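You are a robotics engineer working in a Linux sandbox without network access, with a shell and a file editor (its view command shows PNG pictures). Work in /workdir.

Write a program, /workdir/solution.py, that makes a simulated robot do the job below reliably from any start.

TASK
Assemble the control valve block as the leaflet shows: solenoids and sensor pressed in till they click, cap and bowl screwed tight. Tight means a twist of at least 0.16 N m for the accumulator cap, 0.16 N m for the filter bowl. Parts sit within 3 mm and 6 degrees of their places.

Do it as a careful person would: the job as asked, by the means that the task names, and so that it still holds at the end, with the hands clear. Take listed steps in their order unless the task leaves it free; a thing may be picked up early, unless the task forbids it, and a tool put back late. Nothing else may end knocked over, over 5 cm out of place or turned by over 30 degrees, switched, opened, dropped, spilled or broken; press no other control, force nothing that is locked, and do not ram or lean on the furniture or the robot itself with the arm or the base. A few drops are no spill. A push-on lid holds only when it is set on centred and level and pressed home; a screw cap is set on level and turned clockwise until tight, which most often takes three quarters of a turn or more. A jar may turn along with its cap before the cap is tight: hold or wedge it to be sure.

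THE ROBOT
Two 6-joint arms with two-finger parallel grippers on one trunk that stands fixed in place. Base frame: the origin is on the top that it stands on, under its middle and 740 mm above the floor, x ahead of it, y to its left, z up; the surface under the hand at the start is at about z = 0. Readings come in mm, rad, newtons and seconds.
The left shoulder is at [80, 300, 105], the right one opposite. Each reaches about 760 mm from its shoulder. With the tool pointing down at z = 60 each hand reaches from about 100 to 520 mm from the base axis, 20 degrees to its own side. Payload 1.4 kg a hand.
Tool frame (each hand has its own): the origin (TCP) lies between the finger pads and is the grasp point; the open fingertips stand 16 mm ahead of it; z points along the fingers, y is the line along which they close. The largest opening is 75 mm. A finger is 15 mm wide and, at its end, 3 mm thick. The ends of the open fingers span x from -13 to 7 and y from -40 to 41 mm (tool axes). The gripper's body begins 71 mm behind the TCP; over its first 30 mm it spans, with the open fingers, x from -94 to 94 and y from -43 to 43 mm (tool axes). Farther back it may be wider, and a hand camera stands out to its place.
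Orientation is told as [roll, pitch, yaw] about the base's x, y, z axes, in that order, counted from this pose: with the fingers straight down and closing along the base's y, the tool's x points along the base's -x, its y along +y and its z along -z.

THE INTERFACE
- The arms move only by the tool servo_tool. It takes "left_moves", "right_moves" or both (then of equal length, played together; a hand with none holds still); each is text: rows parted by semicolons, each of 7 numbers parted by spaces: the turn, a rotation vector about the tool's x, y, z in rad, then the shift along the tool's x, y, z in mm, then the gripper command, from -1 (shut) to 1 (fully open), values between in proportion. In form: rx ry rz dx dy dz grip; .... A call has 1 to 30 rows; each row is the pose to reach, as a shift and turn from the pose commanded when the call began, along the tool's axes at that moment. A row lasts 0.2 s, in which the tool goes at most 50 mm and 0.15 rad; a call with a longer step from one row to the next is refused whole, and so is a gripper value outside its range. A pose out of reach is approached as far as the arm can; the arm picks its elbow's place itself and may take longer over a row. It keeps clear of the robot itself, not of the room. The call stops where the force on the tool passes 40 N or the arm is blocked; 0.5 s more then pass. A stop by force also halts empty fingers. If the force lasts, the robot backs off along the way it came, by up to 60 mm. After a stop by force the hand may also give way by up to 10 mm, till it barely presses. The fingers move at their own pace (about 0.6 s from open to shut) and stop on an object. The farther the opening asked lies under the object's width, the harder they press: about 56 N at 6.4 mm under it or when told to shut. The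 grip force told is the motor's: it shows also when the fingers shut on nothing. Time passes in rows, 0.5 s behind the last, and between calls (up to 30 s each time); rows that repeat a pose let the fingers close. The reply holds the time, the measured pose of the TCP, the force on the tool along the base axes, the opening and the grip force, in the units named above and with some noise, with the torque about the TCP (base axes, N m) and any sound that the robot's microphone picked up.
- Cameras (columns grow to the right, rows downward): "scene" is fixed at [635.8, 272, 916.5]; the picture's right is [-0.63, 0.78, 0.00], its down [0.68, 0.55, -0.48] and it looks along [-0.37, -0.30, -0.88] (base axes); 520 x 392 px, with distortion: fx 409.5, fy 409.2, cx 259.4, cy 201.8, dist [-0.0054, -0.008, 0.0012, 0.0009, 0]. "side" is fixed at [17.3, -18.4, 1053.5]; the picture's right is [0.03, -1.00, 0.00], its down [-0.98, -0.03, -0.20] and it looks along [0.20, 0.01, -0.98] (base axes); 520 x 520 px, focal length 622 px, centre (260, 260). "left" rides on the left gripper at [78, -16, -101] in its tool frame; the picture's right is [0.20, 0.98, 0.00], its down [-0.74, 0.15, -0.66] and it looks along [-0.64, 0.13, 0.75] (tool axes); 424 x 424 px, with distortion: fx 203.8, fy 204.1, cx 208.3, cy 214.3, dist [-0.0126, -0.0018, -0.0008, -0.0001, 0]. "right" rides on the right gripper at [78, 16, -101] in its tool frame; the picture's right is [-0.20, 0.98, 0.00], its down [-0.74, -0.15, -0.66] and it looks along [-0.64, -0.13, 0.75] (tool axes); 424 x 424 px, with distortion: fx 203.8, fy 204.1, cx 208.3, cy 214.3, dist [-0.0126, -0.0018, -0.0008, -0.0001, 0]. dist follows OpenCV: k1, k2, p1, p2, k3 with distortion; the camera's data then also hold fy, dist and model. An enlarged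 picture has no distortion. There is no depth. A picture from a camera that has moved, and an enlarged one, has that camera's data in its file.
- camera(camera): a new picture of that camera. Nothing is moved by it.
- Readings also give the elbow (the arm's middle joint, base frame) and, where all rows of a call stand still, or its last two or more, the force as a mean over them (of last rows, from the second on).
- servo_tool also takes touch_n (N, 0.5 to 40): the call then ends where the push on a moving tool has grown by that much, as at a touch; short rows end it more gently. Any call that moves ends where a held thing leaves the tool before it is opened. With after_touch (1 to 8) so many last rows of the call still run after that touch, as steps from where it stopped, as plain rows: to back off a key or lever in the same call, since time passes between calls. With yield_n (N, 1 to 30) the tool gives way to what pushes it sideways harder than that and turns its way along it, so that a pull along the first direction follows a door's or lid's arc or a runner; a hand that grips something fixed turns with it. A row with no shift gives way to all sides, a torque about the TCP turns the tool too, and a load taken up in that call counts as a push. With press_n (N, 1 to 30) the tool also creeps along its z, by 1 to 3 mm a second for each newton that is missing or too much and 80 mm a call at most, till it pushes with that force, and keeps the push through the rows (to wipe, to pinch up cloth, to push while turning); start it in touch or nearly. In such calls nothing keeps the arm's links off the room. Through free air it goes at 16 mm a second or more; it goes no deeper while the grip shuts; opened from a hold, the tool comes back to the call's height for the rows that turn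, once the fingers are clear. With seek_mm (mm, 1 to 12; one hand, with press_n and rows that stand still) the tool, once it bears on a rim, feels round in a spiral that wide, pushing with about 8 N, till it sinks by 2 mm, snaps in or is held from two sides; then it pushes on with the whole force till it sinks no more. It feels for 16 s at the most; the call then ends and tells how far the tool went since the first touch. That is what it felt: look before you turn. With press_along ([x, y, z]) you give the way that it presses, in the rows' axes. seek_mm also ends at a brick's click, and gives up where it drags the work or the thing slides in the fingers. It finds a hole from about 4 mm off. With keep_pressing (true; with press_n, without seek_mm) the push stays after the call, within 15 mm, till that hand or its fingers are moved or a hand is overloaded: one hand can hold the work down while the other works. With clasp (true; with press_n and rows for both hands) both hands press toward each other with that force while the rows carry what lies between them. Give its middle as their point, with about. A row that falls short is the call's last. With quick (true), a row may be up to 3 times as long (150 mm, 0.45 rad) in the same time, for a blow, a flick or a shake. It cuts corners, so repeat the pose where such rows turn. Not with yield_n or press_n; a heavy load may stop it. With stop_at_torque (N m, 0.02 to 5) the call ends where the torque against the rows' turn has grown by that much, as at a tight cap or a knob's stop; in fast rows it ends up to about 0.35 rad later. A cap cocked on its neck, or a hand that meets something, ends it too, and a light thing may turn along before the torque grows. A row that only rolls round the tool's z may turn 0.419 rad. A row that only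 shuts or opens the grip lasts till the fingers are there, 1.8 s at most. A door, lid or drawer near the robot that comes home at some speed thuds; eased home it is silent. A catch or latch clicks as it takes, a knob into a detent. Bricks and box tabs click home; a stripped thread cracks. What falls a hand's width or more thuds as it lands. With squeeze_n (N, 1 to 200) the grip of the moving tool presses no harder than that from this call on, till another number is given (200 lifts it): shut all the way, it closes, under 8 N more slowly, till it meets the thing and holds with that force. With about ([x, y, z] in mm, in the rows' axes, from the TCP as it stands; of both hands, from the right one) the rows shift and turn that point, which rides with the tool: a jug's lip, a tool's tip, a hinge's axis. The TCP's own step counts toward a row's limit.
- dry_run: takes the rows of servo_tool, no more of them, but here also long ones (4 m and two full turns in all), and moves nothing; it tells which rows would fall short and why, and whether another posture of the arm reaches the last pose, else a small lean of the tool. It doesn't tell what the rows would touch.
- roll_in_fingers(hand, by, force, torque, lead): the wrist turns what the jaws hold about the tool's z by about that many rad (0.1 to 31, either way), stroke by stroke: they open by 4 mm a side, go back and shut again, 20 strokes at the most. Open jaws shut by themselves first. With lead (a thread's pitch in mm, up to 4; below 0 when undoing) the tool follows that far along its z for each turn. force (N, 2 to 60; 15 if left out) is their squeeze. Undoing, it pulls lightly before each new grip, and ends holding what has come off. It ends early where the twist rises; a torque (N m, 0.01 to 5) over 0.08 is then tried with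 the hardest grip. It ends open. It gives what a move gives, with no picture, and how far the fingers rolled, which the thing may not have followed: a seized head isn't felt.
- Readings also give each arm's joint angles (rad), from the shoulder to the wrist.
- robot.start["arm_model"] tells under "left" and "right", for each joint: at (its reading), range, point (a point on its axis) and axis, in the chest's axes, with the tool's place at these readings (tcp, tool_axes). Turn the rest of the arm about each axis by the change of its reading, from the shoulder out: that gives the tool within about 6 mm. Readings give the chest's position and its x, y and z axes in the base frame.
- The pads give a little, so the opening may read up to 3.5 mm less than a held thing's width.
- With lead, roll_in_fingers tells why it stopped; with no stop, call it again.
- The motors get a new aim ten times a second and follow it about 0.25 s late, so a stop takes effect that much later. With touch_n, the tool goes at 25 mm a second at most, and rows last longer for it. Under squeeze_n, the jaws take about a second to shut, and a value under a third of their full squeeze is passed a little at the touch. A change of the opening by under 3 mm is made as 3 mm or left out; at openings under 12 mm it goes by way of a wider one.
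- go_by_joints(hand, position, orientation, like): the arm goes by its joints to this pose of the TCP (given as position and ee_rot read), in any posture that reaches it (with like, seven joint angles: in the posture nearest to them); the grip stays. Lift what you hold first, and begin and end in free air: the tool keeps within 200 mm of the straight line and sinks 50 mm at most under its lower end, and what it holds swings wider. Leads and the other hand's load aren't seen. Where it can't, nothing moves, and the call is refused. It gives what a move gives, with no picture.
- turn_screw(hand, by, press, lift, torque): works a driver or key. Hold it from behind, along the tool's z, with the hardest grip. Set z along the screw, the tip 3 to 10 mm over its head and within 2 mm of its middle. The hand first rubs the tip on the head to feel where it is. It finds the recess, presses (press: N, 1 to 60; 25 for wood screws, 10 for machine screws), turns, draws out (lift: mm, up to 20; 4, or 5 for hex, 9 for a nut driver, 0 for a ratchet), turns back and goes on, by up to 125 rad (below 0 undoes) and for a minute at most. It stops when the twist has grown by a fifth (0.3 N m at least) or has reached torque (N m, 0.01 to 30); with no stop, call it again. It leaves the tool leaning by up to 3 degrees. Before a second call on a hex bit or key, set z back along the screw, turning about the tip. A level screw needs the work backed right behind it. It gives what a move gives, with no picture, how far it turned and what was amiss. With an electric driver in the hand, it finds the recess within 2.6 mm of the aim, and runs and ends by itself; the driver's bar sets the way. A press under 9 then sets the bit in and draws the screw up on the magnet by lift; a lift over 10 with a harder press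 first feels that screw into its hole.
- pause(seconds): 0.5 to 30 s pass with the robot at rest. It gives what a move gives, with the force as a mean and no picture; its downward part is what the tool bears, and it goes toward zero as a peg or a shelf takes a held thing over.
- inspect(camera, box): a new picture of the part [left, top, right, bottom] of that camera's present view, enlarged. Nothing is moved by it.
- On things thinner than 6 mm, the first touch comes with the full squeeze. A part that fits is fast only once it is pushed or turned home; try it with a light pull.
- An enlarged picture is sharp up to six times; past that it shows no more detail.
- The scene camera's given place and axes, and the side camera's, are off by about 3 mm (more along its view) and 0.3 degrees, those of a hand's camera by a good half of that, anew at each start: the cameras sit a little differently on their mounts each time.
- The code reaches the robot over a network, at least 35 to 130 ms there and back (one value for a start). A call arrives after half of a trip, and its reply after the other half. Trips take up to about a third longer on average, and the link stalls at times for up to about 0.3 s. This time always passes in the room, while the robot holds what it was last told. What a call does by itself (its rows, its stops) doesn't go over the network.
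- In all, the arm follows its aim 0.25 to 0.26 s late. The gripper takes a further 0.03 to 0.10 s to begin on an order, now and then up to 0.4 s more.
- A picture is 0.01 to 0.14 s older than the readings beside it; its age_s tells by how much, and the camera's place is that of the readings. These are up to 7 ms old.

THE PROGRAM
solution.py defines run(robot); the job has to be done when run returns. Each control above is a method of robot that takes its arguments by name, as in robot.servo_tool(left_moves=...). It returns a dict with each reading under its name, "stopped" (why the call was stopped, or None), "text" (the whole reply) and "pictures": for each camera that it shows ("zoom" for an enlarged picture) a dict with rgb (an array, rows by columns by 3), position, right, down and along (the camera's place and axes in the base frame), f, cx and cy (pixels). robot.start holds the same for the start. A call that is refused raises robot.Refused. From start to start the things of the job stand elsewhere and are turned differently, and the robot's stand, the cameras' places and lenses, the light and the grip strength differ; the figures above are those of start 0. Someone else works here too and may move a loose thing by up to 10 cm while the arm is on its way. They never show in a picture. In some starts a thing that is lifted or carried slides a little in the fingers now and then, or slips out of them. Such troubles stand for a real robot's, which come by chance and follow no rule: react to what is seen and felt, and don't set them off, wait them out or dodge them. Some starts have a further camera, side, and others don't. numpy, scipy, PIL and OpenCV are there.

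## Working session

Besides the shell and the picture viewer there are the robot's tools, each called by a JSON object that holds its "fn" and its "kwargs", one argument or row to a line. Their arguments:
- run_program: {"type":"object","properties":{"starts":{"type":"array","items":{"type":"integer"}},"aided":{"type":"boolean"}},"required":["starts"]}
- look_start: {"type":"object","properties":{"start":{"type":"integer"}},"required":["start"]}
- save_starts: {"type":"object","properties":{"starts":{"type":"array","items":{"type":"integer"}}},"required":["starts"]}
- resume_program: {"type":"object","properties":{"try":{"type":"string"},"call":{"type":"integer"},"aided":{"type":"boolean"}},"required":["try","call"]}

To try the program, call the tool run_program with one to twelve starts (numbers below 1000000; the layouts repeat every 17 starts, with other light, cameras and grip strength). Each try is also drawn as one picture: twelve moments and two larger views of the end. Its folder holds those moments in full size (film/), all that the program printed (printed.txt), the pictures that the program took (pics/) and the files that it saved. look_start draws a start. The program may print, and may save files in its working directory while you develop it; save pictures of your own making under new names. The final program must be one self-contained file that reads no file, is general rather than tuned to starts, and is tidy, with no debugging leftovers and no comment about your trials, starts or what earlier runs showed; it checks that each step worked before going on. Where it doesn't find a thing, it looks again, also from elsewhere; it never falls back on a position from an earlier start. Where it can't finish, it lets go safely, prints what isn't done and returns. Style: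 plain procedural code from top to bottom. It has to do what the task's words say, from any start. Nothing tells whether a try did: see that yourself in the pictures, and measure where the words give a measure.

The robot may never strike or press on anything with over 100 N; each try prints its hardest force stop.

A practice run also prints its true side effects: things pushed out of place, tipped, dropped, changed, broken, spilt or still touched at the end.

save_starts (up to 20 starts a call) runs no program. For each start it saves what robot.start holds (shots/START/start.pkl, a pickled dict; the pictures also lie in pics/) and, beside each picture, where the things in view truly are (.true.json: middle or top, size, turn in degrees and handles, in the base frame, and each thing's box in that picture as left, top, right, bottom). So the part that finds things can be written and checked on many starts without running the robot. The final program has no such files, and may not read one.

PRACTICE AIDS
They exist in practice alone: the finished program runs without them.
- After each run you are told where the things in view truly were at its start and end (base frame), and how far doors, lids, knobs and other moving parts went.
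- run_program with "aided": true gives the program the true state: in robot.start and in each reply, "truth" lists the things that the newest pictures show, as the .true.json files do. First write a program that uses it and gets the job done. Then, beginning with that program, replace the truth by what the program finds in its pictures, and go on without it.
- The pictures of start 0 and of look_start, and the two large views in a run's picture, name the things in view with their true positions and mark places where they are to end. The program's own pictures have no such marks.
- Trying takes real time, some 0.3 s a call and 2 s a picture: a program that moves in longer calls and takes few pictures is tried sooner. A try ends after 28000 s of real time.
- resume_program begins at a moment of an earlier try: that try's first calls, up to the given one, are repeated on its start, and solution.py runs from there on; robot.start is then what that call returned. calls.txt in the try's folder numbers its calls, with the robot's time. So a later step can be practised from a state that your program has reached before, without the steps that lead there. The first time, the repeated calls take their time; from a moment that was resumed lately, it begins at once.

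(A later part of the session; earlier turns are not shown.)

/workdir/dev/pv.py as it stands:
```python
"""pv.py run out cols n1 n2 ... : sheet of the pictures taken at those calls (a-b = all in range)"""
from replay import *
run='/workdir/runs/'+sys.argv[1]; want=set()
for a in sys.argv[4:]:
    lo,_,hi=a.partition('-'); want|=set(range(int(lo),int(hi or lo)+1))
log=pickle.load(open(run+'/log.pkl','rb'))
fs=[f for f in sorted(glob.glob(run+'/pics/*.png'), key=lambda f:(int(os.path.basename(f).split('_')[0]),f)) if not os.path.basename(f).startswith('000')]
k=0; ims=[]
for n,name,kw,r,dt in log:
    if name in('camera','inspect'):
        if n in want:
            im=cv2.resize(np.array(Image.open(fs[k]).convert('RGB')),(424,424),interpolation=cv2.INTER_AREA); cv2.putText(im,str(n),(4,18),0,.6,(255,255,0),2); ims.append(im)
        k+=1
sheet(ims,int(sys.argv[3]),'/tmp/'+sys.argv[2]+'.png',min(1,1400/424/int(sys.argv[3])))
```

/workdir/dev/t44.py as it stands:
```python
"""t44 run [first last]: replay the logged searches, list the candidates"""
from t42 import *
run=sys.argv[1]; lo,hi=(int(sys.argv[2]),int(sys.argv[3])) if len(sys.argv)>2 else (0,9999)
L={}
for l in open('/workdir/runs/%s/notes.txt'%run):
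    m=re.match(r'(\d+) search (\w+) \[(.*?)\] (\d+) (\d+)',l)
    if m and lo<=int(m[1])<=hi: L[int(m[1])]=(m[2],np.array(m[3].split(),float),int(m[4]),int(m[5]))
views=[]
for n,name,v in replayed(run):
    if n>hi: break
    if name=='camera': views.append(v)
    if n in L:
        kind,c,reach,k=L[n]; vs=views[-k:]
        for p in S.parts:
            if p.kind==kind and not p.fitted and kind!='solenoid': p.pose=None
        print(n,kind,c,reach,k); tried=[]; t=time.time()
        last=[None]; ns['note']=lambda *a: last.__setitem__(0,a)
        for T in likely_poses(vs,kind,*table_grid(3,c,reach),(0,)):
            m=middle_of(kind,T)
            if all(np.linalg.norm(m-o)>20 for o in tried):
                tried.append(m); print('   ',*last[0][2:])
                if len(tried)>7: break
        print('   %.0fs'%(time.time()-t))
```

{"fn": "run_program", "kwargs": {
  "starts": [0,4,6,7,9,11,14,33]
}}

```text
start 0: the program ran to its end; ended at 1697 s after 1153 calls; force stops 0; side effects: none; picture: runs/037_start0/film.png
truly, at the start (base frame, mm): green valve spool middle [445.0, -72.0, 28.0], turned -124.0 degrees; red valve spool middle [260.0, 275.0, 32.0], turned -90.0 degrees; blue valve spool middle [406.0, 82.0, 28.0], turned 60.0 degrees; yellow valve spool middle [260.0, 235.0, 32.0], turned -90.0 degrees; accumulator piston middle [483.0, 157.0, 17.0], turned 163.0 degrees; filter cartridge middle [176.0, 47.0, 23.0], turned -176.0 degrees; shift solenoid middle [175.0, -48.0, 27.0], turned 51.0 degrees; shift solenoid middle [431.0, -131.0, 27.0], turned -118.0 degrees; shift solenoid middle [339.0, -286.0, 27.0], turned -105.0 degrees; shift solenoid middle [433.0, -258.0, 27.0], turned 65.0 degrees; accumulator cap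 middle [478.0, 267.0, 14.0], turned -172.0 degrees; filter bowl middle [369.0, 154.0, 26.0], turned -75.0 degrees; pressure sensor middle [108.0, -24.0, 22.0], turned -28.0 degrees; leaflet middle [595.0, -125.0, 133.0], turned -87.0 degrees; small seal box middle [635.0, -470.0, 24.0], turned -92.0 degrees; small seal bin middle [653.0, -470.0, 38.0], turned -91.0 degrees
truly, at the end (base frame, mm): green valve spool middle [278.0, 31.0, 44.0], turned -96.0 degrees; red valve spool middle [278.0, -23.0, 44.0], turned 35.0 degrees; blue valve spool middle [278.0, -77.0, 44.0], turned 83.0 degrees; yellow valve spool middle [278.0, -131.0, 44.0], turned -145.0 degrees; accumulator piston middle [340.0, 25.0, 61.0], turned 138.0 degrees; filter cartridge middle [340.0, -58.0, 79.0], turned 153.0 degrees; shift solenoid middle [278.0, 31.0, 77.0], turned -167.0 degrees; shift solenoid middle [278.0, -23.0, 77.0], turned 108.0 degrees; shift solenoid middle [278.0, -77.0, 77.0], turned -54.0 degrees; shift solenoid middle [278.0, -131.0, 77.0], turned 113.0 degrees; accumulator cap middle [340.0, 25.0, 76.0], turned 147.0 degrees; filter bowl middle [328.0, 309.0, 23.0], turned -14.0 degrees; pressure sensor middle [340.0, -132.0, 66.0], turned -59.0 degrees; small seal box middle [635.0, -470.0, 24.0], turned -92.0 degrees; small plug box middle [635.0, -600.0, 24.0], turned -90.0 degrees; small seal bin middle [653.0, -470.0, 38.0], turned -91.0 degrees
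FAILED bowl

start 4: the program ran to its end; ended at 1675 s after 1093 calls; force stops 0; side effects: none; picture: runs/037_start4/film.png
truly, at the start (base frame, mm): green valve spool middle [170.0, 249.0, 28.0], turned 70.0 degrees; red valve spool middle [260.0, 275.0, 32.0], turned -90.0 degrees; blue valve spool middle [155.0, -32.0, 28.0], turned 36.0 degrees; yellow valve spool middle [260.0, 235.0, 32.0], turned -90.0 degrees; accumulator piston middle [442.0, 199.0, 17.0], turned 94.0 degrees; filter cartridge middle [247.0, 341.0, 23.0], turned -48.0 degrees; shift solenoid middle [222.0, -175.0, 27.0], turned -9.0 degrees; shift solenoid middle [481.0, -278.0, 27.0], turned -169.0 degrees; shift solenoid middle [408.0, -387.0, 27.0], turned -29.0 degrees; shift solenoid middle [450.0, -94.0, 27.0], turned -9.0 degrees; accumulator cap middle [185.0, 23.0, 14.0], turned -153.0 degrees; filter bowl middle [449.0, 321.0, 26.0], turned 167.0 degrees; pressure sensor middle [242.0, -353.0, 22.0], turned -98.0 degrees; small seal box middle [635.0, -470.0, 24.0], turned -92.0 degrees; small seal bin middle [653.0, -470.0, 38.0], turned -91.0 degrees; leaflet middle [609.0, 28.0, 133.0], turned -88.0 degrees
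truly, at the end (base frame, mm): green valve spool middle [278.0, 31.0, 44.0], turned -34.0 degrees; red valve spool middle [278.0, -23.0, 44.0], turned -168.0 degrees; blue valve spool middle [278.0, -77.0, 44.0], turned 10.0 degrees; yellow valve spool middle [278.0, -131.0, 44.0], turned -153.0 degrees; accumulator piston middle [340.0, 25.0, 61.0], turned 63.0 degrees; filter cartridge middle [340.0, -58.0, 79.0], turned 89.0 degrees; shift solenoid middle [278.0, 31.0, 77.0], turned 27.0 degrees; shift solenoid middle [278.0, -77.0, 77.0], turned -125.0 degrees; shift solenoid middle [278.0, -131.0, 77.0], turned 57.0 degrees; shift solenoid middle [278.0, -23.0, 77.0], turned -167.0 degrees; accumulator cap middle [340.0, 25.0, 76.0], turned -172.0 degrees; filter bowl middle [340.0, -58.0, 88.0], turned 93.0 degrees; pressure sensor middle [340.0, -132.0, 66.0], turned -92.0 degrees; small seal box middle [635.0, -470.0, 24.0], turned -92.0 degrees; small plug box middle [635.0, -600.0, 24.0], turned -90.0 degrees; small seal bin middle [653.0, -470.0, 38.0], turned -91.0 degrees

start 6: the program ran to its end; ended at 1317 s after 883 calls; force stops 0; side effects: none; picture: runs/037_start6/film.png
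truly, at the start (base frame, mm): green valve spool middle [373.0, -29.0, 28.0], turned 106.0 degrees; red valve spool middle [210.0, 225.0, 32.0], turned -90.0 degrees; blue valve spool middle [154.0, 59.0, 28.0], turned 123.0 degrees; yellow valve spool middle [210.0, 185.0, 32.0], turned -90.0 degrees; accumulator piston middle [382.0, -189.0, 17.0], turned -16.0 degrees; filter cartridge middle [356.0, 70.0, 23.0], turned 48.0 degrees; shift solenoid middle [213.0, -439.0, 27.0], turned 33.0 degrees; shift solenoid middle [372.0, -107.0, 27.0], turned 106.0 degrees; shift solenoid middle [70.0, -131.0, 27.0], turned 172.0 degrees; shift solenoid middle [223.0, -310.0, 27.0], turned -68.0 degrees; accumulator cap middle [92.0, 79.0, 14.0], turned -29.0 degrees; filter bowl middle [350.0, 185.0, 26.0], turned -160.0 degrees; pressure sensor middle [127.0, -250.0, 22.0], turned 3.0 degrees; leaflet middle [563.0, -163.0, 133.0], turned -105.0 degrees; small seal box middle [585.0, -520.0, 24.0], turned -92.0 degrees; small seal bin middle [603.0, -520.0, 38.0], turned -91.0 degrees
truly, at the end (base frame, mm): green valve spool middle [228.0, -19.0, 44.0], turned -21.0 degrees; red valve spool middle [15.0, 378.0, 5.0], turned -27.0 degrees; blue valve spool middle [228.0, -127.0, 44.0], turned 122.0 degrees; yellow valve spool middle [228.0, -181.0, 44.0], turned -146.0 degrees; accumulator piston middle [290.0, -25.0, 61.0], turned 30.0 degrees; filter cartridge middle [290.0, -108.0, 79.0], turned 53.0 degrees; shift solenoid middle [228.0, -181.0, 77.0], turned 143.0 degrees; shift solenoid middle [228.0, -19.0, 77.0], turned 147.0 degrees; shift solenoid middle [228.0, -73.0, 77.0], turned -176.0 degrees; shift solenoid middle [228.0, -127.0, 77.0], turned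 23.0 degrees; accumulator cap middle [290.0, -25.0, 76.0], turned 66.0 degrees; filter bowl middle [290.0, -108.0, 88.0], turned 161.0 degrees; pressure sensor middle [290.0, -182.0, 66.0], turned 16.0 degrees; small seal box middle [585.0, -520.0, 24.0], turned -92.0 degrees; small seal bin middle [603.0, -520.0, 38.0], turned -91.0 degrees; small plug box middle [585.0, -650.0, 24.0], turned -90.0 degrees
FAILED red

start 7: the program ran to its end; ended at 1616 s after 1067 calls; force stops 0; side effects: none; picture: runs/037_start7/film.png
truly, at the start (base frame, mm): green valve spool middle [435.0, 216.0, 28.0], turned -65.0 degrees; red valve spool middle [260.0, 275.0, 32.0], turned -90.0 degrees; blue valve spool middle [204.0, 29.0, 28.0], turned 45.0 degrees; yellow valve spool middle [260.0, 235.0, 32.0], turned -90.0 degrees; accumulator piston middle [444.0, 270.0, 17.0], turned -45.0 degrees; filter cartridge middle [377.0, 196.0, 23.0], turned -10.0 degrees; shift solenoid middle [415.0, -136.0, 27.0], turned -84.0 degrees; shift solenoid middle [150.0, -225.0, 27.0], turned -65.0 degrees; shift solenoid middle [325.0, -348.0, 27.0], turned 128.0 degrees; shift solenoid middle [489.0, -358.0, 27.0], turned 175.0 degrees; accumulator cap middle [142.0, 52.0, 14.0], turned 13.0 degrees; filter bowl middle [440.0, -37.0, 26.0], turned 22.0 degrees; pressure sensor middle [460.0, -218.0, 22.0], turned -88.0 degrees; leaflet middle [610.0, -89.0, 133.0], turned -90.0 degrees; small seal bin middle [653.0, -470.0, 38.0], turned -91.0 degrees; small plug box middle [635.0, -600.0, 24.0], turned -90.0 degrees
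truly, at the end (base frame, mm): green valve spool middle [278.0, 31.0, 44.0], turned -104.0 degrees; red valve spool middle [278.0, -23.0, 44.0], turned -148.0 degrees; blue valve spool middle [278.0, -77.0, 44.0], turned 125.0 degrees; yellow valve spool middle [278.0, -131.0, 44.0], turned -152.0 degrees; accumulator piston middle [340.0, 25.0, 61.0], turned -111.0 degrees; filter cartridge middle [340.0, -58.0, 79.0], turned -94.0 degrees; shift solenoid middle [278.0, 31.0, 77.0], turned -26.0 degrees; shift solenoid middle [278.0, -23.0, 77.0], turned 23.0 degrees; shift solenoid middle [278.0, -77.0, 77.0], turned -6.0 degrees; shift solenoid middle [278.0, -131.0, 77.0], turned -104.0 degrees; accumulator cap middle [340.0, 25.0, 76.0], turned 24.0 degrees; filter bowl middle [340.0, -58.0, 88.0], turned 85.0 degrees; pressure sensor middle [340.0, -132.0, 66.0], turned -69.0 degrees; small seal box middle [635.0, -470.0, 24.0], turned -92.0 degrees; small plug box middle [635.0, -600.0, 24.0], turned -90.0 degrees; small seal bin middle [653.0, -470.0, 38.0], turned -91.0 degrees

start 9: the program ran to its end; ended at 2048 s after 1364 calls; force stops 0; side effects: none; picture: runs/037_start9/film.png
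truly, at the start (base frame, mm): green valve spool middle [140.0, 223.0, 28.0], turned 79.0 degrees; red valve spool middle [260.0, 375.0, 32.0], turned -90.0 degrees; blue valve spool middle [225.0, 84.0, 28.0], turned -107.0 degrees; yellow valve spool middle [260.0, 335.0, 32.0], turned -90.0 degrees; accumulator piston middle [448.0, 189.0, 17.0], turned -99.0 degrees; filter cartridge middle [456.0, 287.0, 23.0], turned -133.0 degrees; shift solenoid middle [160.0, -253.0, 27.0], turned -26.0 degrees; shift solenoid middle [137.0, -40.0, 27.0], turned 101.0 degrees; shift solenoid middle [188.0, 20.0, 27.0], turned 94.0 degrees; shift solenoid middle [334.0, -196.0, 27.0], turned -64.0 degrees; accumulator cap middle [356.0, 262.0, 14.0], turned 24.0 degrees; filter bowl middle [470.0, 97.0, 26.0], turned -157.0 degrees; pressure sensor middle [378.0, -319.0, 22.0], turned -16.0 degrees; small seal box middle [635.0, -370.0, 24.0], turned -92.0 degrees; small seal bin middle [653.0, -370.0, 38.0], turned -91.0 degrees; small plug box middle [635.0, -500.0, 24.0], turned -90.0 degrees
truly, at the end (base frame, mm): green valve spool middle [278.0, 131.0, 44.0], turned 169.0 degrees; red valve spool middle [-17.0, 179.0, 5.0], turned 35.0 degrees; blue valve spool middle [278.0, 23.0, 44.0], turned 11.0 degrees; yellow valve spool middle [278.0, -31.0, 44.0], turned -174.0 degrees; accumulator piston middle [340.0, 125.0, 61.0], turned -110.0 degrees; filter cartridge middle [340.0, 42.0, 79.0], turned 169.0 degrees; shift solenoid middle [278.0, -31.0, 77.0], turned -44.0 degrees; shift solenoid middle [278.0, 77.0, 77.0], turned 88.0 degrees; shift solenoid middle [278.0, 131.0, 77.0], turned 134.0 degrees; shift solenoid middle [278.0, 23.0, 77.0], turned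 -37.0 degrees; accumulator cap middle [340.0, 125.0, 76.0], turned 0.0 degrees; filter bowl middle [340.0, 42.0, 88.0], turned -149.0 degrees; pressure sensor middle [340.0, -32.0, 66.0], turned 133.0 degrees; small plug box middle [635.0, -500.0, 24.0], turned -90.0 degrees; small seal box middle [635.0, -370.0, 24.0], turned -92.0 degrees; small plug bin middle [653.0, -500.0, 38.0], turned -89.0 degrees
FAILED red

start 11: the program ran to its end; ended at 1307 s after 955 calls; force stops 0; side effects: none; picture: runs/037_start11/film.png
truly, at the start (base frame, mm): green valve spool middle [195.0, 185.0, 28.0], turned -131.0 degrees; red valve spool middle [260.0, 575.0, 32.0], turned -90.0 degrees; blue valve spool middle [182.0, 335.0, 28.0], turned -13.0 degrees; yellow valve spool middle [260.0, 535.0, 32.0], turned -90.0 degrees; accumulator piston middle [116.0, 417.0, 17.0], turned 49.0 degrees; filter cartridge middle [447.0, 515.0, 23.0], turned -128.0 degrees; shift solenoid middle [285.0, -125.0, 27.0], turned 164.0 degrees; shift solenoid middle [402.0, -43.0, 27.0], turned 59.0 degrees; shift solenoid middle [256.0, -31.0, 27.0], turned -164.0 degrees; shift solenoid middle [281.0, 37.0, 27.0], turned -56.0 degrees; accumulator cap middle [127.0, 185.0, 14.0], turned -120.0 degrees; filter bowl middle [453.0, 382.0, 26.0], turned -97.0 degrees; pressure sensor middle [207.0, 54.0, 22.0], turned -157.0 degrees; leaflet middle [626.0, 251.0, 133.0], turned -87.0 degrees; small plug box middle [635.0, -300.0, 24.0], turned -90.0 degrees; small plug bin middle [653.0, -300.0, 38.0], turned -89.0 degrees
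truly, at the end (base frame, mm): green valve spool middle [278.0, 331.0, 44.0], turned -115.0 degrees; red valve spool middle [278.0, 277.0, 44.0], turned 178.0 degrees; blue valve spool middle [278.0, 223.0, 44.0], turned -177.0 degrees; yellow valve spool middle [278.0, 169.0, 44.0], turned 103.0 degrees; accumulator piston middle [340.0, 325.0, 61.0], turned 49.0 degrees; filter cartridge middle [340.0, 242.0, 79.0], turned 175.0 degrees; shift solenoid middle [278.0, 169.0, 77.0], turned 155.0 degrees; shift solenoid middle [278.0, 223.0, 77.0], turned 108.0 degrees; shift solenoid middle [278.0, 277.0, 77.0], turned -52.0 degrees; shift solenoid middle [278.0, 331.0, 77.0], turned 3.0 degrees; accumulator cap middle [340.0, 325.0, 76.0], turned -91.0 degrees; filter bowl middle [340.0, 242.0, 88.0], turned -75.0 degrees; pressure sensor middle [340.0, 168.0, 66.0], turned -123.0 degrees; leaflet middle [626.0, 251.0, 133.0], turned -87.0 degrees; small plug box middle [635.0, -300.0, 24.0], turned -90.0 degrees

start 14: the program ran to its end; ended at 4174 s after 2507 calls; force stops 0; side effects: none; picture: runs/037_start14/film.png
truly, at the start (base frame, mm): green valve spool middle [420.0, 149.0, 28.0], turned 129.0 degrees; red valve spool middle [260.0, 275.0, 32.0], turned -90.0 degrees; blue valve spool middle [333.0, 316.0, 28.0], turned 156.0 degrees; yellow valve spool middle [260.0, 235.0, 32.0], turned -90.0 degrees; accumulator piston middle [417.0, -133.0, 17.0], turned 2.0 degrees; filter cartridge middle [245.0, 330.0, 23.0], turned 67.0 degrees; shift solenoid middle [260.0, -295.0, 27.0], turned -24.0 degrees; shift solenoid middle [491.0, -84.0, 27.0], turned -91.0 degrees; shift solenoid middle [168.0, -200.0, 27.0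], turned -150.0 degrees; shift solenoid middle [413.0, -325.0, 27.0], turned 131.0 degrees; accumulator cap middle [428.0, 74.0, 14.0], turned -9.0 degrees; filter bowl middle [96.0, -77.0, 26.0], turned 57.0 degrees; pressure sensor middle [302.0, -194.0, 22.0], turned -54.0 degrees; small seal box middle [635.0, -470.0, 24.0], turned -92.0 degrees; small seal bin middle [653.0, -470.0, 38.0], turned -91.0 degrees; leaflet middle [637.0, -41.0, 133.0], turned -86.0 degrees
truly, at the end (base frame, mm): green valve spool middle [278.0, 31.0, 44.0], turned 101.0 degrees; red valve spool middle [153.0, 52.0, 5.0], turned 147.0 degrees; blue valve spool middle [278.0, -77.0, 44.0], turned 93.0 degrees; yellow valve spool middle [278.0, -131.0, 44.0], turned -152.0 degrees; accumulator piston middle [421.0, -41.0, 12.0], turned 91.0 degrees; filter cartridge middle [340.0, -58.0, 79.0], turned 67.0 degrees; shift solenoid middle [278.0, -77.0, 77.0], turned 46.0 degrees; shift solenoid middle [278.0, 31.0, 77.0], turned -78.0 degrees; shift solenoid middle [278.0, -23.0, 77.0], turned 150.0 degrees; shift solenoid middle [278.0, -131.0, 77.0], turned 153.0 degrees; accumulator cap middle [513.0, 46.0, 20.0], turned 3.0 degrees; filter bowl middle [340.0, -58.0, 88.0], turned 90.0 degrees; pressure sensor middle [340.0, -132.0, 66.0], turned 36.0 degrees; small seal box middle [635.0, -470.0, 24.0], turned -92.0 degrees; small plug box middle [635.0, -600.0, 24.0], turned -90.0 degrees; small seal bin middle [653.0, -470.0, 38.0], turned -91.0 degrees
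FAILED piston
FAILED cap
FAILED red

start 33: the program ran to its end; ended at 2071 s after 1351 calls; force stops 0; side effects: none; picture: runs/037_start33/film.png
truly, at the start (base frame, mm): green valve spool middle [105.0, 457.0, 28.0], turned -83.0 degrees; red valve spool middle [260.0, 475.0, 32.0], turned -90.0 degrees; blue valve spool middle [383.0, 457.0, 28.0], turned 74.0 degrees; yellow valve spool middle [260.0, 435.0, 32.0], turned -90.0 degrees; accumulator piston middle [468.0, 279.0, 17.0], turned -28.0 degrees; filter cartridge middle [150.0, 182.0, 23.0], turned -60.0 degrees; shift solenoid middle [307.0, -185.0, 27.0], turned -173.0 degrees; shift solenoid middle [107.0, 11.0, 27.0], turned 160.0 degrees; shift solenoid middle [340.0, -29.0, 27.0], turned -109.0 degrees; shift solenoid middle [139.0, -131.0, 27.0], turned -3.0 degrees; accumulator cap middle [373.0, 360.0, 14.0], turned -139.0 degrees; filter bowl middle [167.0, 509.0, 26.0], turned -170.0 degrees; pressure sensor middle [198.0, 14.0, 22.0], turned -146.0 degrees; small seal box middle [635.0, -270.0, 24.0], turned -92.0 degrees; small plug box middle [635.0, -400.0, 24.0], turned -90.0 degrees; small seal bin middle [653.0, -270.0, 38.0], turned -91.0 degrees
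truly, at the end (base frame, mm): green valve spool middle [278.0, 231.0, 44.0], turned -28.0 degrees; red valve spool middle [278.0, 177.0, 44.0], turned 167.0 degrees; blue valve spool middle [278.0, 123.0, 44.0], turned -14.0 degrees; yellow valve spool middle [278.0, 69.0, 44.0], turned 22.0 degrees; accumulator piston middle [402.0, 233.0, 12.0], turned -88.0 degrees; filter cartridge middle [340.0, 142.0, 79.0], turned -80.0 degrees; shift solenoid middle [278.0, 69.0, 77.0], turned -130.0 degrees; shift solenoid middle [278.0, 177.0, 77.0], turned 152.0 degrees; shift solenoid middle [278.0, 231.0, 77.0], turned -121.0 degrees; shift solenoid middle [278.0, 123.0, 77.0], turned 84.0 degrees; accumulator cap middle [340.0, 225.0, 76.0], turned -147.0 degrees; filter bowl middle [340.0, 142.0, 88.0], turned 76.0 degrees; pressure sensor middle [340.0, 68.0, 66.0], turned -143.0 degrees; small plug box middle [635.0, -400.0, 24.0], turned -90.0 degrees; small plug bin middle [653.0, -400.0, 38.0], turned -89.0 degrees
FAILED piston
```

```bash
cd /workdir; for r in 0 4 6 7 9 11 14 33; do echo "== $r $(grep -c DROP runs/037_start$r/notes.txt)"; grep "FAILED\|DROP\|TROUBLE" runs/037_start$r/notes.txt | grep -v "slipped out" | cut -c1-110 | awk '{k=$2$3$4$5$6$7; if(k!=p) print; p=k}'; done
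```

```text
== 0 7
199 DROP bowl from about [363.85  38.84 153.44]
281 TROUBLE the fingers missed the bowl 
286 TROUBLE the bowl cannot be reached 
302 FAILED bowl [ 330.66 -160.35   24.93] [0.   0.99 0.15]
321 DROP sensor from about [201.35 -38.69 124.58]
505 DROP red from about [276.74 -16.37 143.31]
725 DROP solenoid from about [272.57  32.23 129.86]
872 DROP solenoid from about [280.29 -22.84 153.47]
1013 DROP solenoid from about [ 335.73 -286.98   77.44]
1089 DROP solenoid from about [ 432.6  -258.1    77.32]
== 4 7
152 DROP cartridge from about [310.32 284.97 162.36]
272 DROP bowl from about [443.82 322.3   71.68]
346 DROP sensor from about [ 239.   -350.27   82.97]
464 DROP red from about [300.26 202.38 138.63]
590 DROP blue from about [256.5  -63.92 128.87]
741 DROP solenoid from about [267.32  -8.51 133.71]
832 DROP solenoid from about [300.82 -25.53 195.62]
== 6 6
66 DROP piston from about [ 364.69 -152.34  117.74]
207 DROP cap from about [113.23  56.61  72.54]
355 DROP sensor from about [ 262.57 -193.9   125.74]
434 DROP green from about [271.6  -44.01 173.76]
540 DROP red from about [237.79 162.83 164.8 ]
558 TROUBLE the red cannot be reached 
584 FAILED red [203.81 227.29  33.92] [ 0.53  0.02 -0.85]
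642 DROP yellow from about [225.22 162.09  99.01]
== 7 6
68 DROP piston from about [440.86 264.48  77.69]
151 TROUBLE the piston needs another grasp 
243 DROP cartridge from about [383.23 146.19 166.29]
385 DROP bowl from about [335.29 -47.02 171.96]
428 TROUBLE the right hand is held up 
657 DROP blue from about [276.83 -78.96 133.1 ]
855 DROP solenoid from about [ 154.36 -228.51   76.28]
934 DROP solenoid from about [ 331.03 -285.32  151.23]
== 9 5
147 DROP cartridge from about [453.04 287.97  70.97]
254 DROP sensor from about [ 375.93 -115.66  121.94]
434 DROP red from about [293.16 319.07 164.39]
565 TROUBLE the red was not found 
961 FAILED red [307.56 284.99 151.08] None
980 DROP blue from about [252.31  51.26 142.54]
1125 DROP solenoid from about [275.33 132.99 130.05]
== 11 8
104 DROP cap from about [333.28 306.99 122.46]
172 DROP cartridge from about [446.37 513.35  76.9 ]
235 DROP bowl from about [399.36 301.55 148.45]
309 DROP sensor from about [204.72  58.92  79.86]
420 DROP red from about [261.03 572.43  98.08]
488 DROP blue from about [235.73 336.6  138.1 ]
588 DROP yellow from about [262.04 530.31 190.07]
777 DROP solenoid from about [273.41  14.2  190.58]
== 14 8
77 DROP piston from about [338.65  27.05 129.28]
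283 TROUBLE the piston was not found 
878 FAILED piston [344.39  24.87 110.95] None
896 DROP cap from about [342.31  31.81 125.04]
1095 TROUBLE the cap was not found 
1698 FAILED cap [342.37  23.98 108.75] None
1748 DROP bowl from about [ 96.35 -73.92  80.37]
1823 DROP sensor from about [ 333.76 -144.42  123.51]
1970 DROP red from about [310.56  78.11 162.97]
2031 TROUBLE the left hand is held up 
2082 FAILED red [156.2   50.89   5.25] [ 0.55  0.83 -0.  ]
2141 DROP yellow from about [262.46 238.27 186.37]
2255 DROP solenoid from about [ 174.1  -192.15   82.18]
2411 DROP solenoid from about [ 359.98 -211.77  143.1 ]
== 33 6
70 DROP piston from about [337.25 225.94 118.62]
138 TROUBLE the piston needs another grasp 
355 TROUBLE the fingers missed the piston 
357 FAILED piston [328.86 224.64  83.23] [ 0.5   0.04 -0.86]
447 DROP bowl from about [201.52 488.56 163.57]
549 DROP sensor from about [199.29  19.08  79.33]
829 DROP yellow from about [334.37 207.34 187.68]
1025 DROP solenoid from about [340.47 -24.6   70.46]
1151 DROP solenoid from about [271.55  70.67 125.17]
```

```bash
cd /workdir; sed -n '/^199 DROP/,/^302 FAILED/p' runs/037_start0/notes.txt | grep -v "settle\|dry" | cut -c1-175 | head -120
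```

```text
199 DROP bowl from about [363.85  38.84 153.44]
200 TROUBLE the bowl slipped out of the fingers 
206 seat bowl [ 0.58  0.27 11.11] [-0.01 -0.14] share 0.08 18
219 search bowl [358.46   1.02 142.67] 135 6
219    candidate bowl merit 0.31 [325.    69.61  34.5 ] [-0. -1.  0.]
221 shift bowl merit 0.23 [12.  6.  0.]
222 measure bowl moved [-0.84 -0.45 -0.13] at [336.16  75.16  34.37] [-0. -1.  0.] share 0.34 least 0.26 73 reversed 0.33
222    other [336.01  75.49  36.17] [ 0.01 -0.97  0.25] share 0.60 least 0.14 150
222    other [339.49  74.09  30.65] [ 0.01 -0.97  0.25] share 0.67 least 0.21 154
222    other [339.43  74.12  30.77] [ 0.01 -0.97  0.25] share 0.66 least 0.20 154
222    candidate bowl merit 0.27 [334.    80.65  42.85] [ 0.25 -0.89  0.39]
223 measure bowl moved [-0.5  -3.77  1.31] at [333.5   76.88  44.16] [ 0.1  -0.92  0.39] share 0.20 least 0.14 33 reversed 0.25
223    other [336.39  73.07  35.05] [ 0.02 -0.97  0.24] share 0.55 least 0.17 131
223    other [343.    69.87  25.33] [ 0.01 -0.97  0.26] share 0.74 least 0.20 122
223    other [347.05  68.42  19.91] [ 0.01 -0.97  0.26] share 0.82 least 0.33 103
223    candidate bowl merit 0.26 [318.    80.65  42.85] [ 0.25 -0.89  0.39]
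224 measure bowl moved [-0.14 -3.93  1.02] at [317.86  76.72  43.87] [ 0.12 -0.91  0.39] share 0.16 least 0.10 27 reversed 0.23
224    other [324.94  72.7   33.98] [ 0.01 -0.97  0.23] share 0.50 least 0.11 119
224    other [331.42  68.92  22.14] [ 0.   -0.97  0.26] share 0.74 least 0.14 111
224    other [331.51  68.87  21.96] [ 0.   -0.97  0.26] share 0.75 least 0.13 108
224    candidate bowl merit 0.21 [322.    90.65  42.85] [ 0.05  0.92 -0.39]
225 measure bowl moved [ 0.3   0.29 -0.09] at [322.3   90.93  42.76] [-0.02  0.92 -0.39] share 0.16 least 0.09 30 reversed 0.15
225    other [316.11  96.92  57.42] [-0.    0.9  -0.45] share 0.47 least 0.10 126
225    other [310.19 102.12  67.88] [-0.    0.9  -0.45] share 0.53 least 0.10 158
225    other [302.13 108.38  80.48] [-0.    0.9  -0.45] share 0.61 least 0.06 152
225    other [295.74 113.71  91.22] [-0.    0.9  -0.45] share 0.70 least 0.07 153
225    other [289.91 116.22  96.28] [-0.    0.9  -0.45] share 0.73 least 0.07 152
225    other [287.7  117.34  98.55] [-0.    0.9  -0.45] share 0.75 least 0.09 153
225    candidate bowl merit 0.28 [298.    69.61  34.5 ] [-0. -1.  0.]
227 shift bowl merit 0.19 [7.5 3.  0. ]
228 measure bowl moved [-0.33 -0.06  0.04] at [305.17  72.55  34.54] [-0.01 -1.   -0.01] share 0.24 least 0.09 52 reversed 0.20
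228    other [303.17  73.63  35.12] [ 0.03 -0.98  0.22] share 0.38 least 0.12 93
228    other [308.86  68.97  25.54] [-0.   -0.96  0.29] share 0.69 least 0.06 104
228    other [300.41  76.52  41.  ] [ 0.   -0.96  0.27] share 0.57 least 0.10 156
228    candidate bowl merit 0.28 [312.    80.64  42.85] [ 0.25 -0.89  0.39]
229 measure bowl moved [ 0.22 -2.59  1.67] at [312.22  78.06  44.52] [ 0.26 -0.88  0.38] share 0.13 least 0.09 37 reversed 0.27
229    other [306.04  81.73  59.14] [ 0.   -0.96  0.27] share 0.57 least 0.07 154
229    other [310.25  79.39  54.86] [-0.   -0.98  0.22] share 0.39 least 0.12 99
229    candidate bowl merit 0.28 [286.    80.64  42.85] [ 0.25 -0.89  0.39]
230 measure bowl moved [-0.66 -3.26  2.01] at [285.34  77.39  44.86] [ 0.12 -0.91  0.39] share 0.21 least 0.10 37 reversed 0.24
230    other [290.1   74.95  35.41] [-0.    0.96 -0.27] share 0.47 least 0.07 90
230    other [295.18  71.26  22.51] [ 0.    0.96 -0.28] share 0.66 least 0.14 81
230    other [295.16  71.34  22.61] [-0.    0.96 -0.28] share 0.62 least 0.17 76
230    candidate bowl merit 0.25 [286.    78.64  42.85] [-0.15  0.91 -0.39]
231 measure bowl moved [-0.47 -0.54  1.  ] at [285.53  78.1   43.85] [ 0.01  0.92 -0.39] share 0.28 least 0.10 49 reversed 0.18
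231    other [283.15  79.69  52.13] [-0.    0.96 -0.27] share 0.39 least 0.06 85
231    other [282.81  80.2   53.36] [ 0.1  -0.97  0.2 ] share 0.31 least 0.08 88
231    candidate bowl merit 0.28 [280.    66.61  34.5 ] [-0. -1.  0.]
231    candidate bowl merit 0.27 [340.    66.61  34.5 ] [-0. -1.  0.]
231    candidate bowl merit 0.25 [334.    69.61  34.5 ] [0. 1. 0.]
231    candidate bowl merit 0.23 [316.    69.61  34.5 ] [0. 1. 0.]
231    candidate bowl merit 0.22 [298.    69.61  34.5 ] [0. 1. 0.]
231    candidate bowl merit 0.20 [274.    69.61  34.5 ] [0. 1. 0.]
233 shift bowl merit 0.16 [4.5 4.5 0. ]
234 measure bowl moved [-0.04 -0.16  0.27] at [278.46  73.95  34.77] [ 0.18  0.98 -0.  ] share 0.22 least 0.16 40 reversed 0.23
234    other [276.92  78.31  44.79] [ 0.   -0.96  0.29] share 0.57 least 0.10 161
234    other [276.93  78.3   44.77] [ 0.   -0.96  0.29] share 0.57 least 0.10 161
234    candidate bowl merit 0.32 [286.    80.64  42.85] [ 0.25 -0.89  0.39]
235 measure bowl moved [-0.76 -2.61  2.07] at [285.24  78.03  44.92] [ 0.27 -0.88  0.4 ] share 0.20 least 0.07 57 reversed 0.23
235    other [284.7   75.71  40.2 ] [ 0.07 -0.96  0.27] share 0.35 least 0.12 93
235    other [279.99  81.82  56.18] [ 0.   -0.96  0.29] share 0.54 least 0.04 159
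235    other [285.93  78.35  44.57] [ 0.   -0.96  0.29] share 0.56 least 0.04 156
235    candidate bowl merit 0.30 [270.    80.64  42.85] [ 0.25 -0.89  0.39]
236 measure bowl moved [-0.14 -0.52  0.96] at [269.86  80.12  43.8 ] [ 0.39 -0.83  0.39] share 0.21 least 0.16 60 reversed 0.28
236    other [270.04  78.47  43.38] [ 0.16 -0.94  0.3 ] share 0.31 least 0.13 93
236    other [264.29  83.21  55.62] [ 0.08 -0.95  0.3 ] share 0.41 least 0.11 124
236    other [268.47  77.91  43.22] [ 0.   -0.96  0.29] share 0.56 least 0.13 168
236    other [268.48  77.9   43.19] [ 0.   -0.96  0.29] share 0.56 least 0.14 169
236    candidate bowl merit 0.26 [288.    78.64  42.85] [-0.15  0.91 -0.39]
237 measure bowl moved [-0.21 -2.21  1.86] at [287.79  76.43  44.71] [-0.03  0.92 -0.39] share 0.28 least 0.08 49 reversed 0.21
237    other [287.4   78.08  47.74] [ 0.06 -0.97  0.25] share 0.34 least 0.12 95
237    other [287.22  78.11  47.83] [ 0.06 -0.96  0.26] share 0.35 least 0.09 97
237    candidate bowl merit 0.19 [355.    69.61  34.5 ] [-0. -1.  0.]
239 shift bowl merit 0.20 [3.  4.5 0. ]
240 measure bowl moved [ 0.03 -0.42 -0.26] at [358.03  73.69  34.24] [ 0.01 -1.   -0.  ] share 0.38 least 0.26 92 reversed 0.40
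240    other [358.18  72.38  32.58] [ 0.02 -0.98 -0.18] share 0.40 least 0.28 92
240    candidate bowl merit 0.39 [354.    82.63  42.85] [ 0.05 -0.92  0.39]
241 measure bowl moved [ 1.52 -1.39  3.16] at [355.52  81.24  46.01] [ 0.01 -0.9   0.43] share 0.66 least 0.34 188 reversed 0.46
241    other [355.49  81.31  46.16] [ 0.   -0.9   0.43] share 0.64 least 0.33 185
241    candidate bowl merit 0.38 [336.    84.63  42.85] [ 0.05 -0.92  0.39]
242 measure bowl moved [-0.26 -0.52  0.89] at [335.74  84.11  43.74] [ 0.   -0.91  0.41] share 0.52 least 0.04 153 reversed 0.33
242    other [333.84  78.4   31.09] [ 0.   -0.91  0.41] share 0.60 least 0.04 151
242    other [333.83  78.39  31.07] [ 0.   -0.91  0.41] share 0.60 least 0.04 151
242    candidate bowl merit 0.29 [334.    82.63  42.85] [-0.15  0.91 -0.39]
243 measure bowl moved [ 0.97  2.08 -0.97] at [334.97  84.71  41.88] [-0.08  0.92 -0.39] share 0.32 least 0.09 72 reversed 0.54
243    other [334.31  78.04  39.55] [ 0.   -0.9   0.43] share 0.56 least 0.03 152
262 search bowl [358.46   1.02 142.67] 240 9
262    candidate bowl merit 0.26 [280.    69.61  34.5 ] [-0. -1.  0.]
262    candidate bowl merit 0.24 [328.    69.61  34.5 ] [-0. -1.  0.]
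262    candidate bowl merit 0.23 [301.    69.61  34.5 ] [-0. -1.  0.]
262    candidate bowl merit 0.21 [343.    66.61  34.5 ] [-0. -1.  0.]
262    candidate bowl merit 0.20 [280.    69.61  34.5 ] [0.2  0.98 0.  ]
262    candidate bowl merit 0.19 [328.    69.61  34.5 ] [0. 1. 0.]
262    candidate bowl merit 0.17 [301.    69.61  34.5 ] [0. 1. 0.]
262    candidate bowl merit 0.17 [343.    66.61  34.5 ] [0. 1. 0.]
262    candidate bowl merit 0.17 [265.    66.61  34.5 ] [-0. -1.  0.]
262    candidate bowl merit 0.16 [265.    72.61  34.5 ] [1. 0. 0.]
262    candidate bowl merit 0.15 [ 328.   -158.39   34.5 ] [0.2  0.98 0.  ]
264 shift bowl merit 0.19 [10.5  0.   0. ]
265 measure bowl moved [-0.83  0.24  0.22] at [ 337.67 -158.15   34.72] [ 0.15  0.99 -0.  ] share 0.50 least 0.43 104 reversed 0.49
265    other [ 340.85 -156.73   27.99] [ 0.14  0.99 -0.04] share 0.60 least 0.58 113
265    other [ 339.87 -157.05   28.77] [ 0.13  0.99 -0.04] share 0.61 least 0.56 116
265    candidate bowl merit 0.22 [ 324.   -165.44   34.5 ] [-0.2   0.98  0.  ]
266 measure bowl moved [-0.04  3.04 -0.57] at [ 323.96 -162.4    33.93] [-0.    1.    0.01] share 0.51 least 0.43 108 reversed 0.48
266    other [ 330.11 -159.88   25.8 ] [-0.    0.99  0.14] share 0.84 least 0.37 166
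266    candidate bowl merit 0.22 [ 304.   -163.44   34.5 ] [-0. -1.  0.]
267 measure bowl moved [ 0.18 -0.14  0.04] at [ 304.18 -163.58   34.54] [ 0.01 -1.   -0.01] share 0.50 least 0.46 86 reversed 0.52
267    other [ 301.12 -164.95   41.86] [-0.02 -0.99 -0.14] share 0.50 least 0.37 103
267    candidate bowl merit 0.21 [ 328.   -163.44   34.5 ] [-0. -1.  0.]
268 measure bowl moved [-0.27 -0.11  0.3 ] at [ 327.73 -163.54   34.8 ] [ 0.01 -1.   -0.  ] share 0.47 least 0.38 81 reversed 0.49
268    other [ 329.19 -161.54   31.18] [-0.02 -0.98 -0.19] share 0.55 least 0.50 75
268    other [ 328.68 -160.85   32.36] [-0.    0.99  0.14] share 0.75 least 0.34 166
268    other [ 331.53 -160.03   26.84] [-0.    0.99  0.14] share 0.87 least 0.47 171
268    candidate bowl merit 0.14 [ 304.   -158.39   34.5 ] [0.2  0.98 0.  ]
270 shift bowl merit 0.18 [12.  0.  0.]
271 measure bowl moved [-0.17  0.33  0.62] at [ 315.83 -158.06   35.12] [ 0.18  0.98 -0.  ] share 0.51 least 0.44 107 reversed 0.56
271    other [ 317.37 -157.59   35.05] [-0.06  1.   -0.06] share 0.52 least 0.46 104
271    candidate bowl merit 0.23 [ 282.   -163.42   34.5 ] [0. 1. 0.]
272 measure bowl moved [-0.47  2.84  0.22] at [ 281.53 -160.58   34.72] [-0.09  1.   -0.  ] share 0.54 least 0.49 114 reversed 0.45
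272    other [ 279.75 -161.38   36.29] [-0.01  0.99  0.16] share 0.75 least 0.41 179
```

```bash
cd /workdir; sed -n '/^77 DROP/,/^283 TROUBLE/p' runs/037_start14/notes.txt | grep "search\|shift\|TROUBLE\|measure" | awk '/shift/{getline; print} /search/{print}' | cut -c1-175 | head -40; cd dev;  python3 t44.py 037_start14 77 120 | head -30; python3 pv.py 037_start14 a 3 85-102
```

```text
97 search piston [344.39  24.87 110.95] 135 6
100 measure piston moved [ 1.41  0.49 -0.8 ] at [416.41 -21.71  16.2 ] [-0. -0.  1.] share 0.21 least 0.15 56 reversed 0.22
108 measure piston moved [ 0.92 -2.67 -0.17] at [262.92 117.63  16.83] [0. 0. 1.] share 0.15 least 0.08 40 reversed 0.15
114 measure piston moved [0.72 0.74 0.14] at [247.72  92.53  29.14] [ 0. -0.  1.] share 0.30 least 0.30 83 reversed 0.34
121 measure piston moved [0.33 0.03 0.67] at [331.33 -67.18  73.67] [-0.  0.  1.] share 0.23 least 0.22 63 reversed 0.23
143 search piston [344.39  24.87 110.95] 240 9
146 measure piston moved [ 1.37 -2.05  1.62] at [525.87 -76.82  13.62] [ 0.07 -1.   -0.  ] share 0.26 least 0.07 70 reversed 0.27
152 measure piston moved [-0.1  -0.69  0.78] at [255.9  155.55  17.78] [ 0. -0.  1.] share 0.11 least 0.10 31 reversed 0.13
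158 measure piston moved [-0.42 -0.64 -0.61] at [258.58 256.1   16.39] [-0.  0.  1.] share 0.06 least 0.03 14 reversed 0.06
164 measure piston moved [-0.01 -0.3   0.44] at [255.99  52.44  29.44] [ 0. -0.  1.] share 0.12 least 0.10 24 reversed 0.13
171 measure piston moved [ 1.48 -1.85 -0.44] at [398.48 -16.61  11.56] [-1.  0. -0.] share 0.43 least 0.40 102 reversed 0.44
214 search piston [344.39  24.87 110.95] 2000 19
218 measure piston moved [ 0.32  0.51 -0.44] at [ 382.32 -248.37   16.56] [ 0. -0.  1.] share 0.18 least 0.11 49 reversed 0.18
225 measure piston moved [0.55 0.52 0.33] at [255.05 204.64  17.33] [ 0. -0.  1.] share 0.09 least 0.07 24 reversed 0.09
231 shift piston merit 0.03 [-0.  0.  0.]
239 measure piston moved [0.1  0.31 0.25] at [ 385.1  -278.57   17.25] [0. 0. 1.] share 0.16 least 0.03 43 reversed 0.17
245 measure piston moved [ 3.37  2.4  -0.34] at [ 242.87 -181.99   28.66] [0. 0. 1.] share 0.22 least 0.16 61 reversed 0.22
252 measure piston moved [ 1.87 -1.5  -0.24] at [244.37 280.61  16.76] [-0.  0.  1.] share 0.16 least 0.04 41 reversed 0.15
259 measure piston moved [-0.91 -0.93 -0.37] at [ 85.59 206.19  16.63] [-0.  0.  1.] share 0.13 least 0.10 35 reversed 0.14
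266 measure piston moved [ 2.03 -1.23  0.03] at [379.53  78.38  29.03] [0. 0. 1.] share 0.24 least 0.20 52 reversed 0.25
273 measure piston moved [-0.22 -0.07 -0.53] at [582.78 -98.96  16.47] [ 0. -0.  1.] share 0.21 least 0.20 57 reversed 0.21
280 measure piston moved [-0.31  2.   -0.42] at [255.69 177.62  16.58] [0. 0. 1.] share 0.09 least 0.06 24 reversed 0.09
97 piston [344.39  24.87 110.95] 135 6
    merit 0.17 [421.   -19.24  17.  ] [0. 0. 1.]
    merit 0.16 [262.   124.76  17.  ] [0. 0. 1.]
    merit 0.13 [250.    79.76  29.  ] [0. 0. 1.]
    merit 0.13 [340.   -58.24  73.  ] [0. 0. 1.]
    merit 0.11 [259.   103.76  17.  ] [0. 0. 1.]
    merit 0.11 [376.    79.76  29.  ] [0. 0. 1.]
    merit 0.10 [337.    76.76  24.  ] [-1.  0.  0.]
    merit 0.10 [265.   -73.24  73.  ] [0. 0. 1.]
   19s
```

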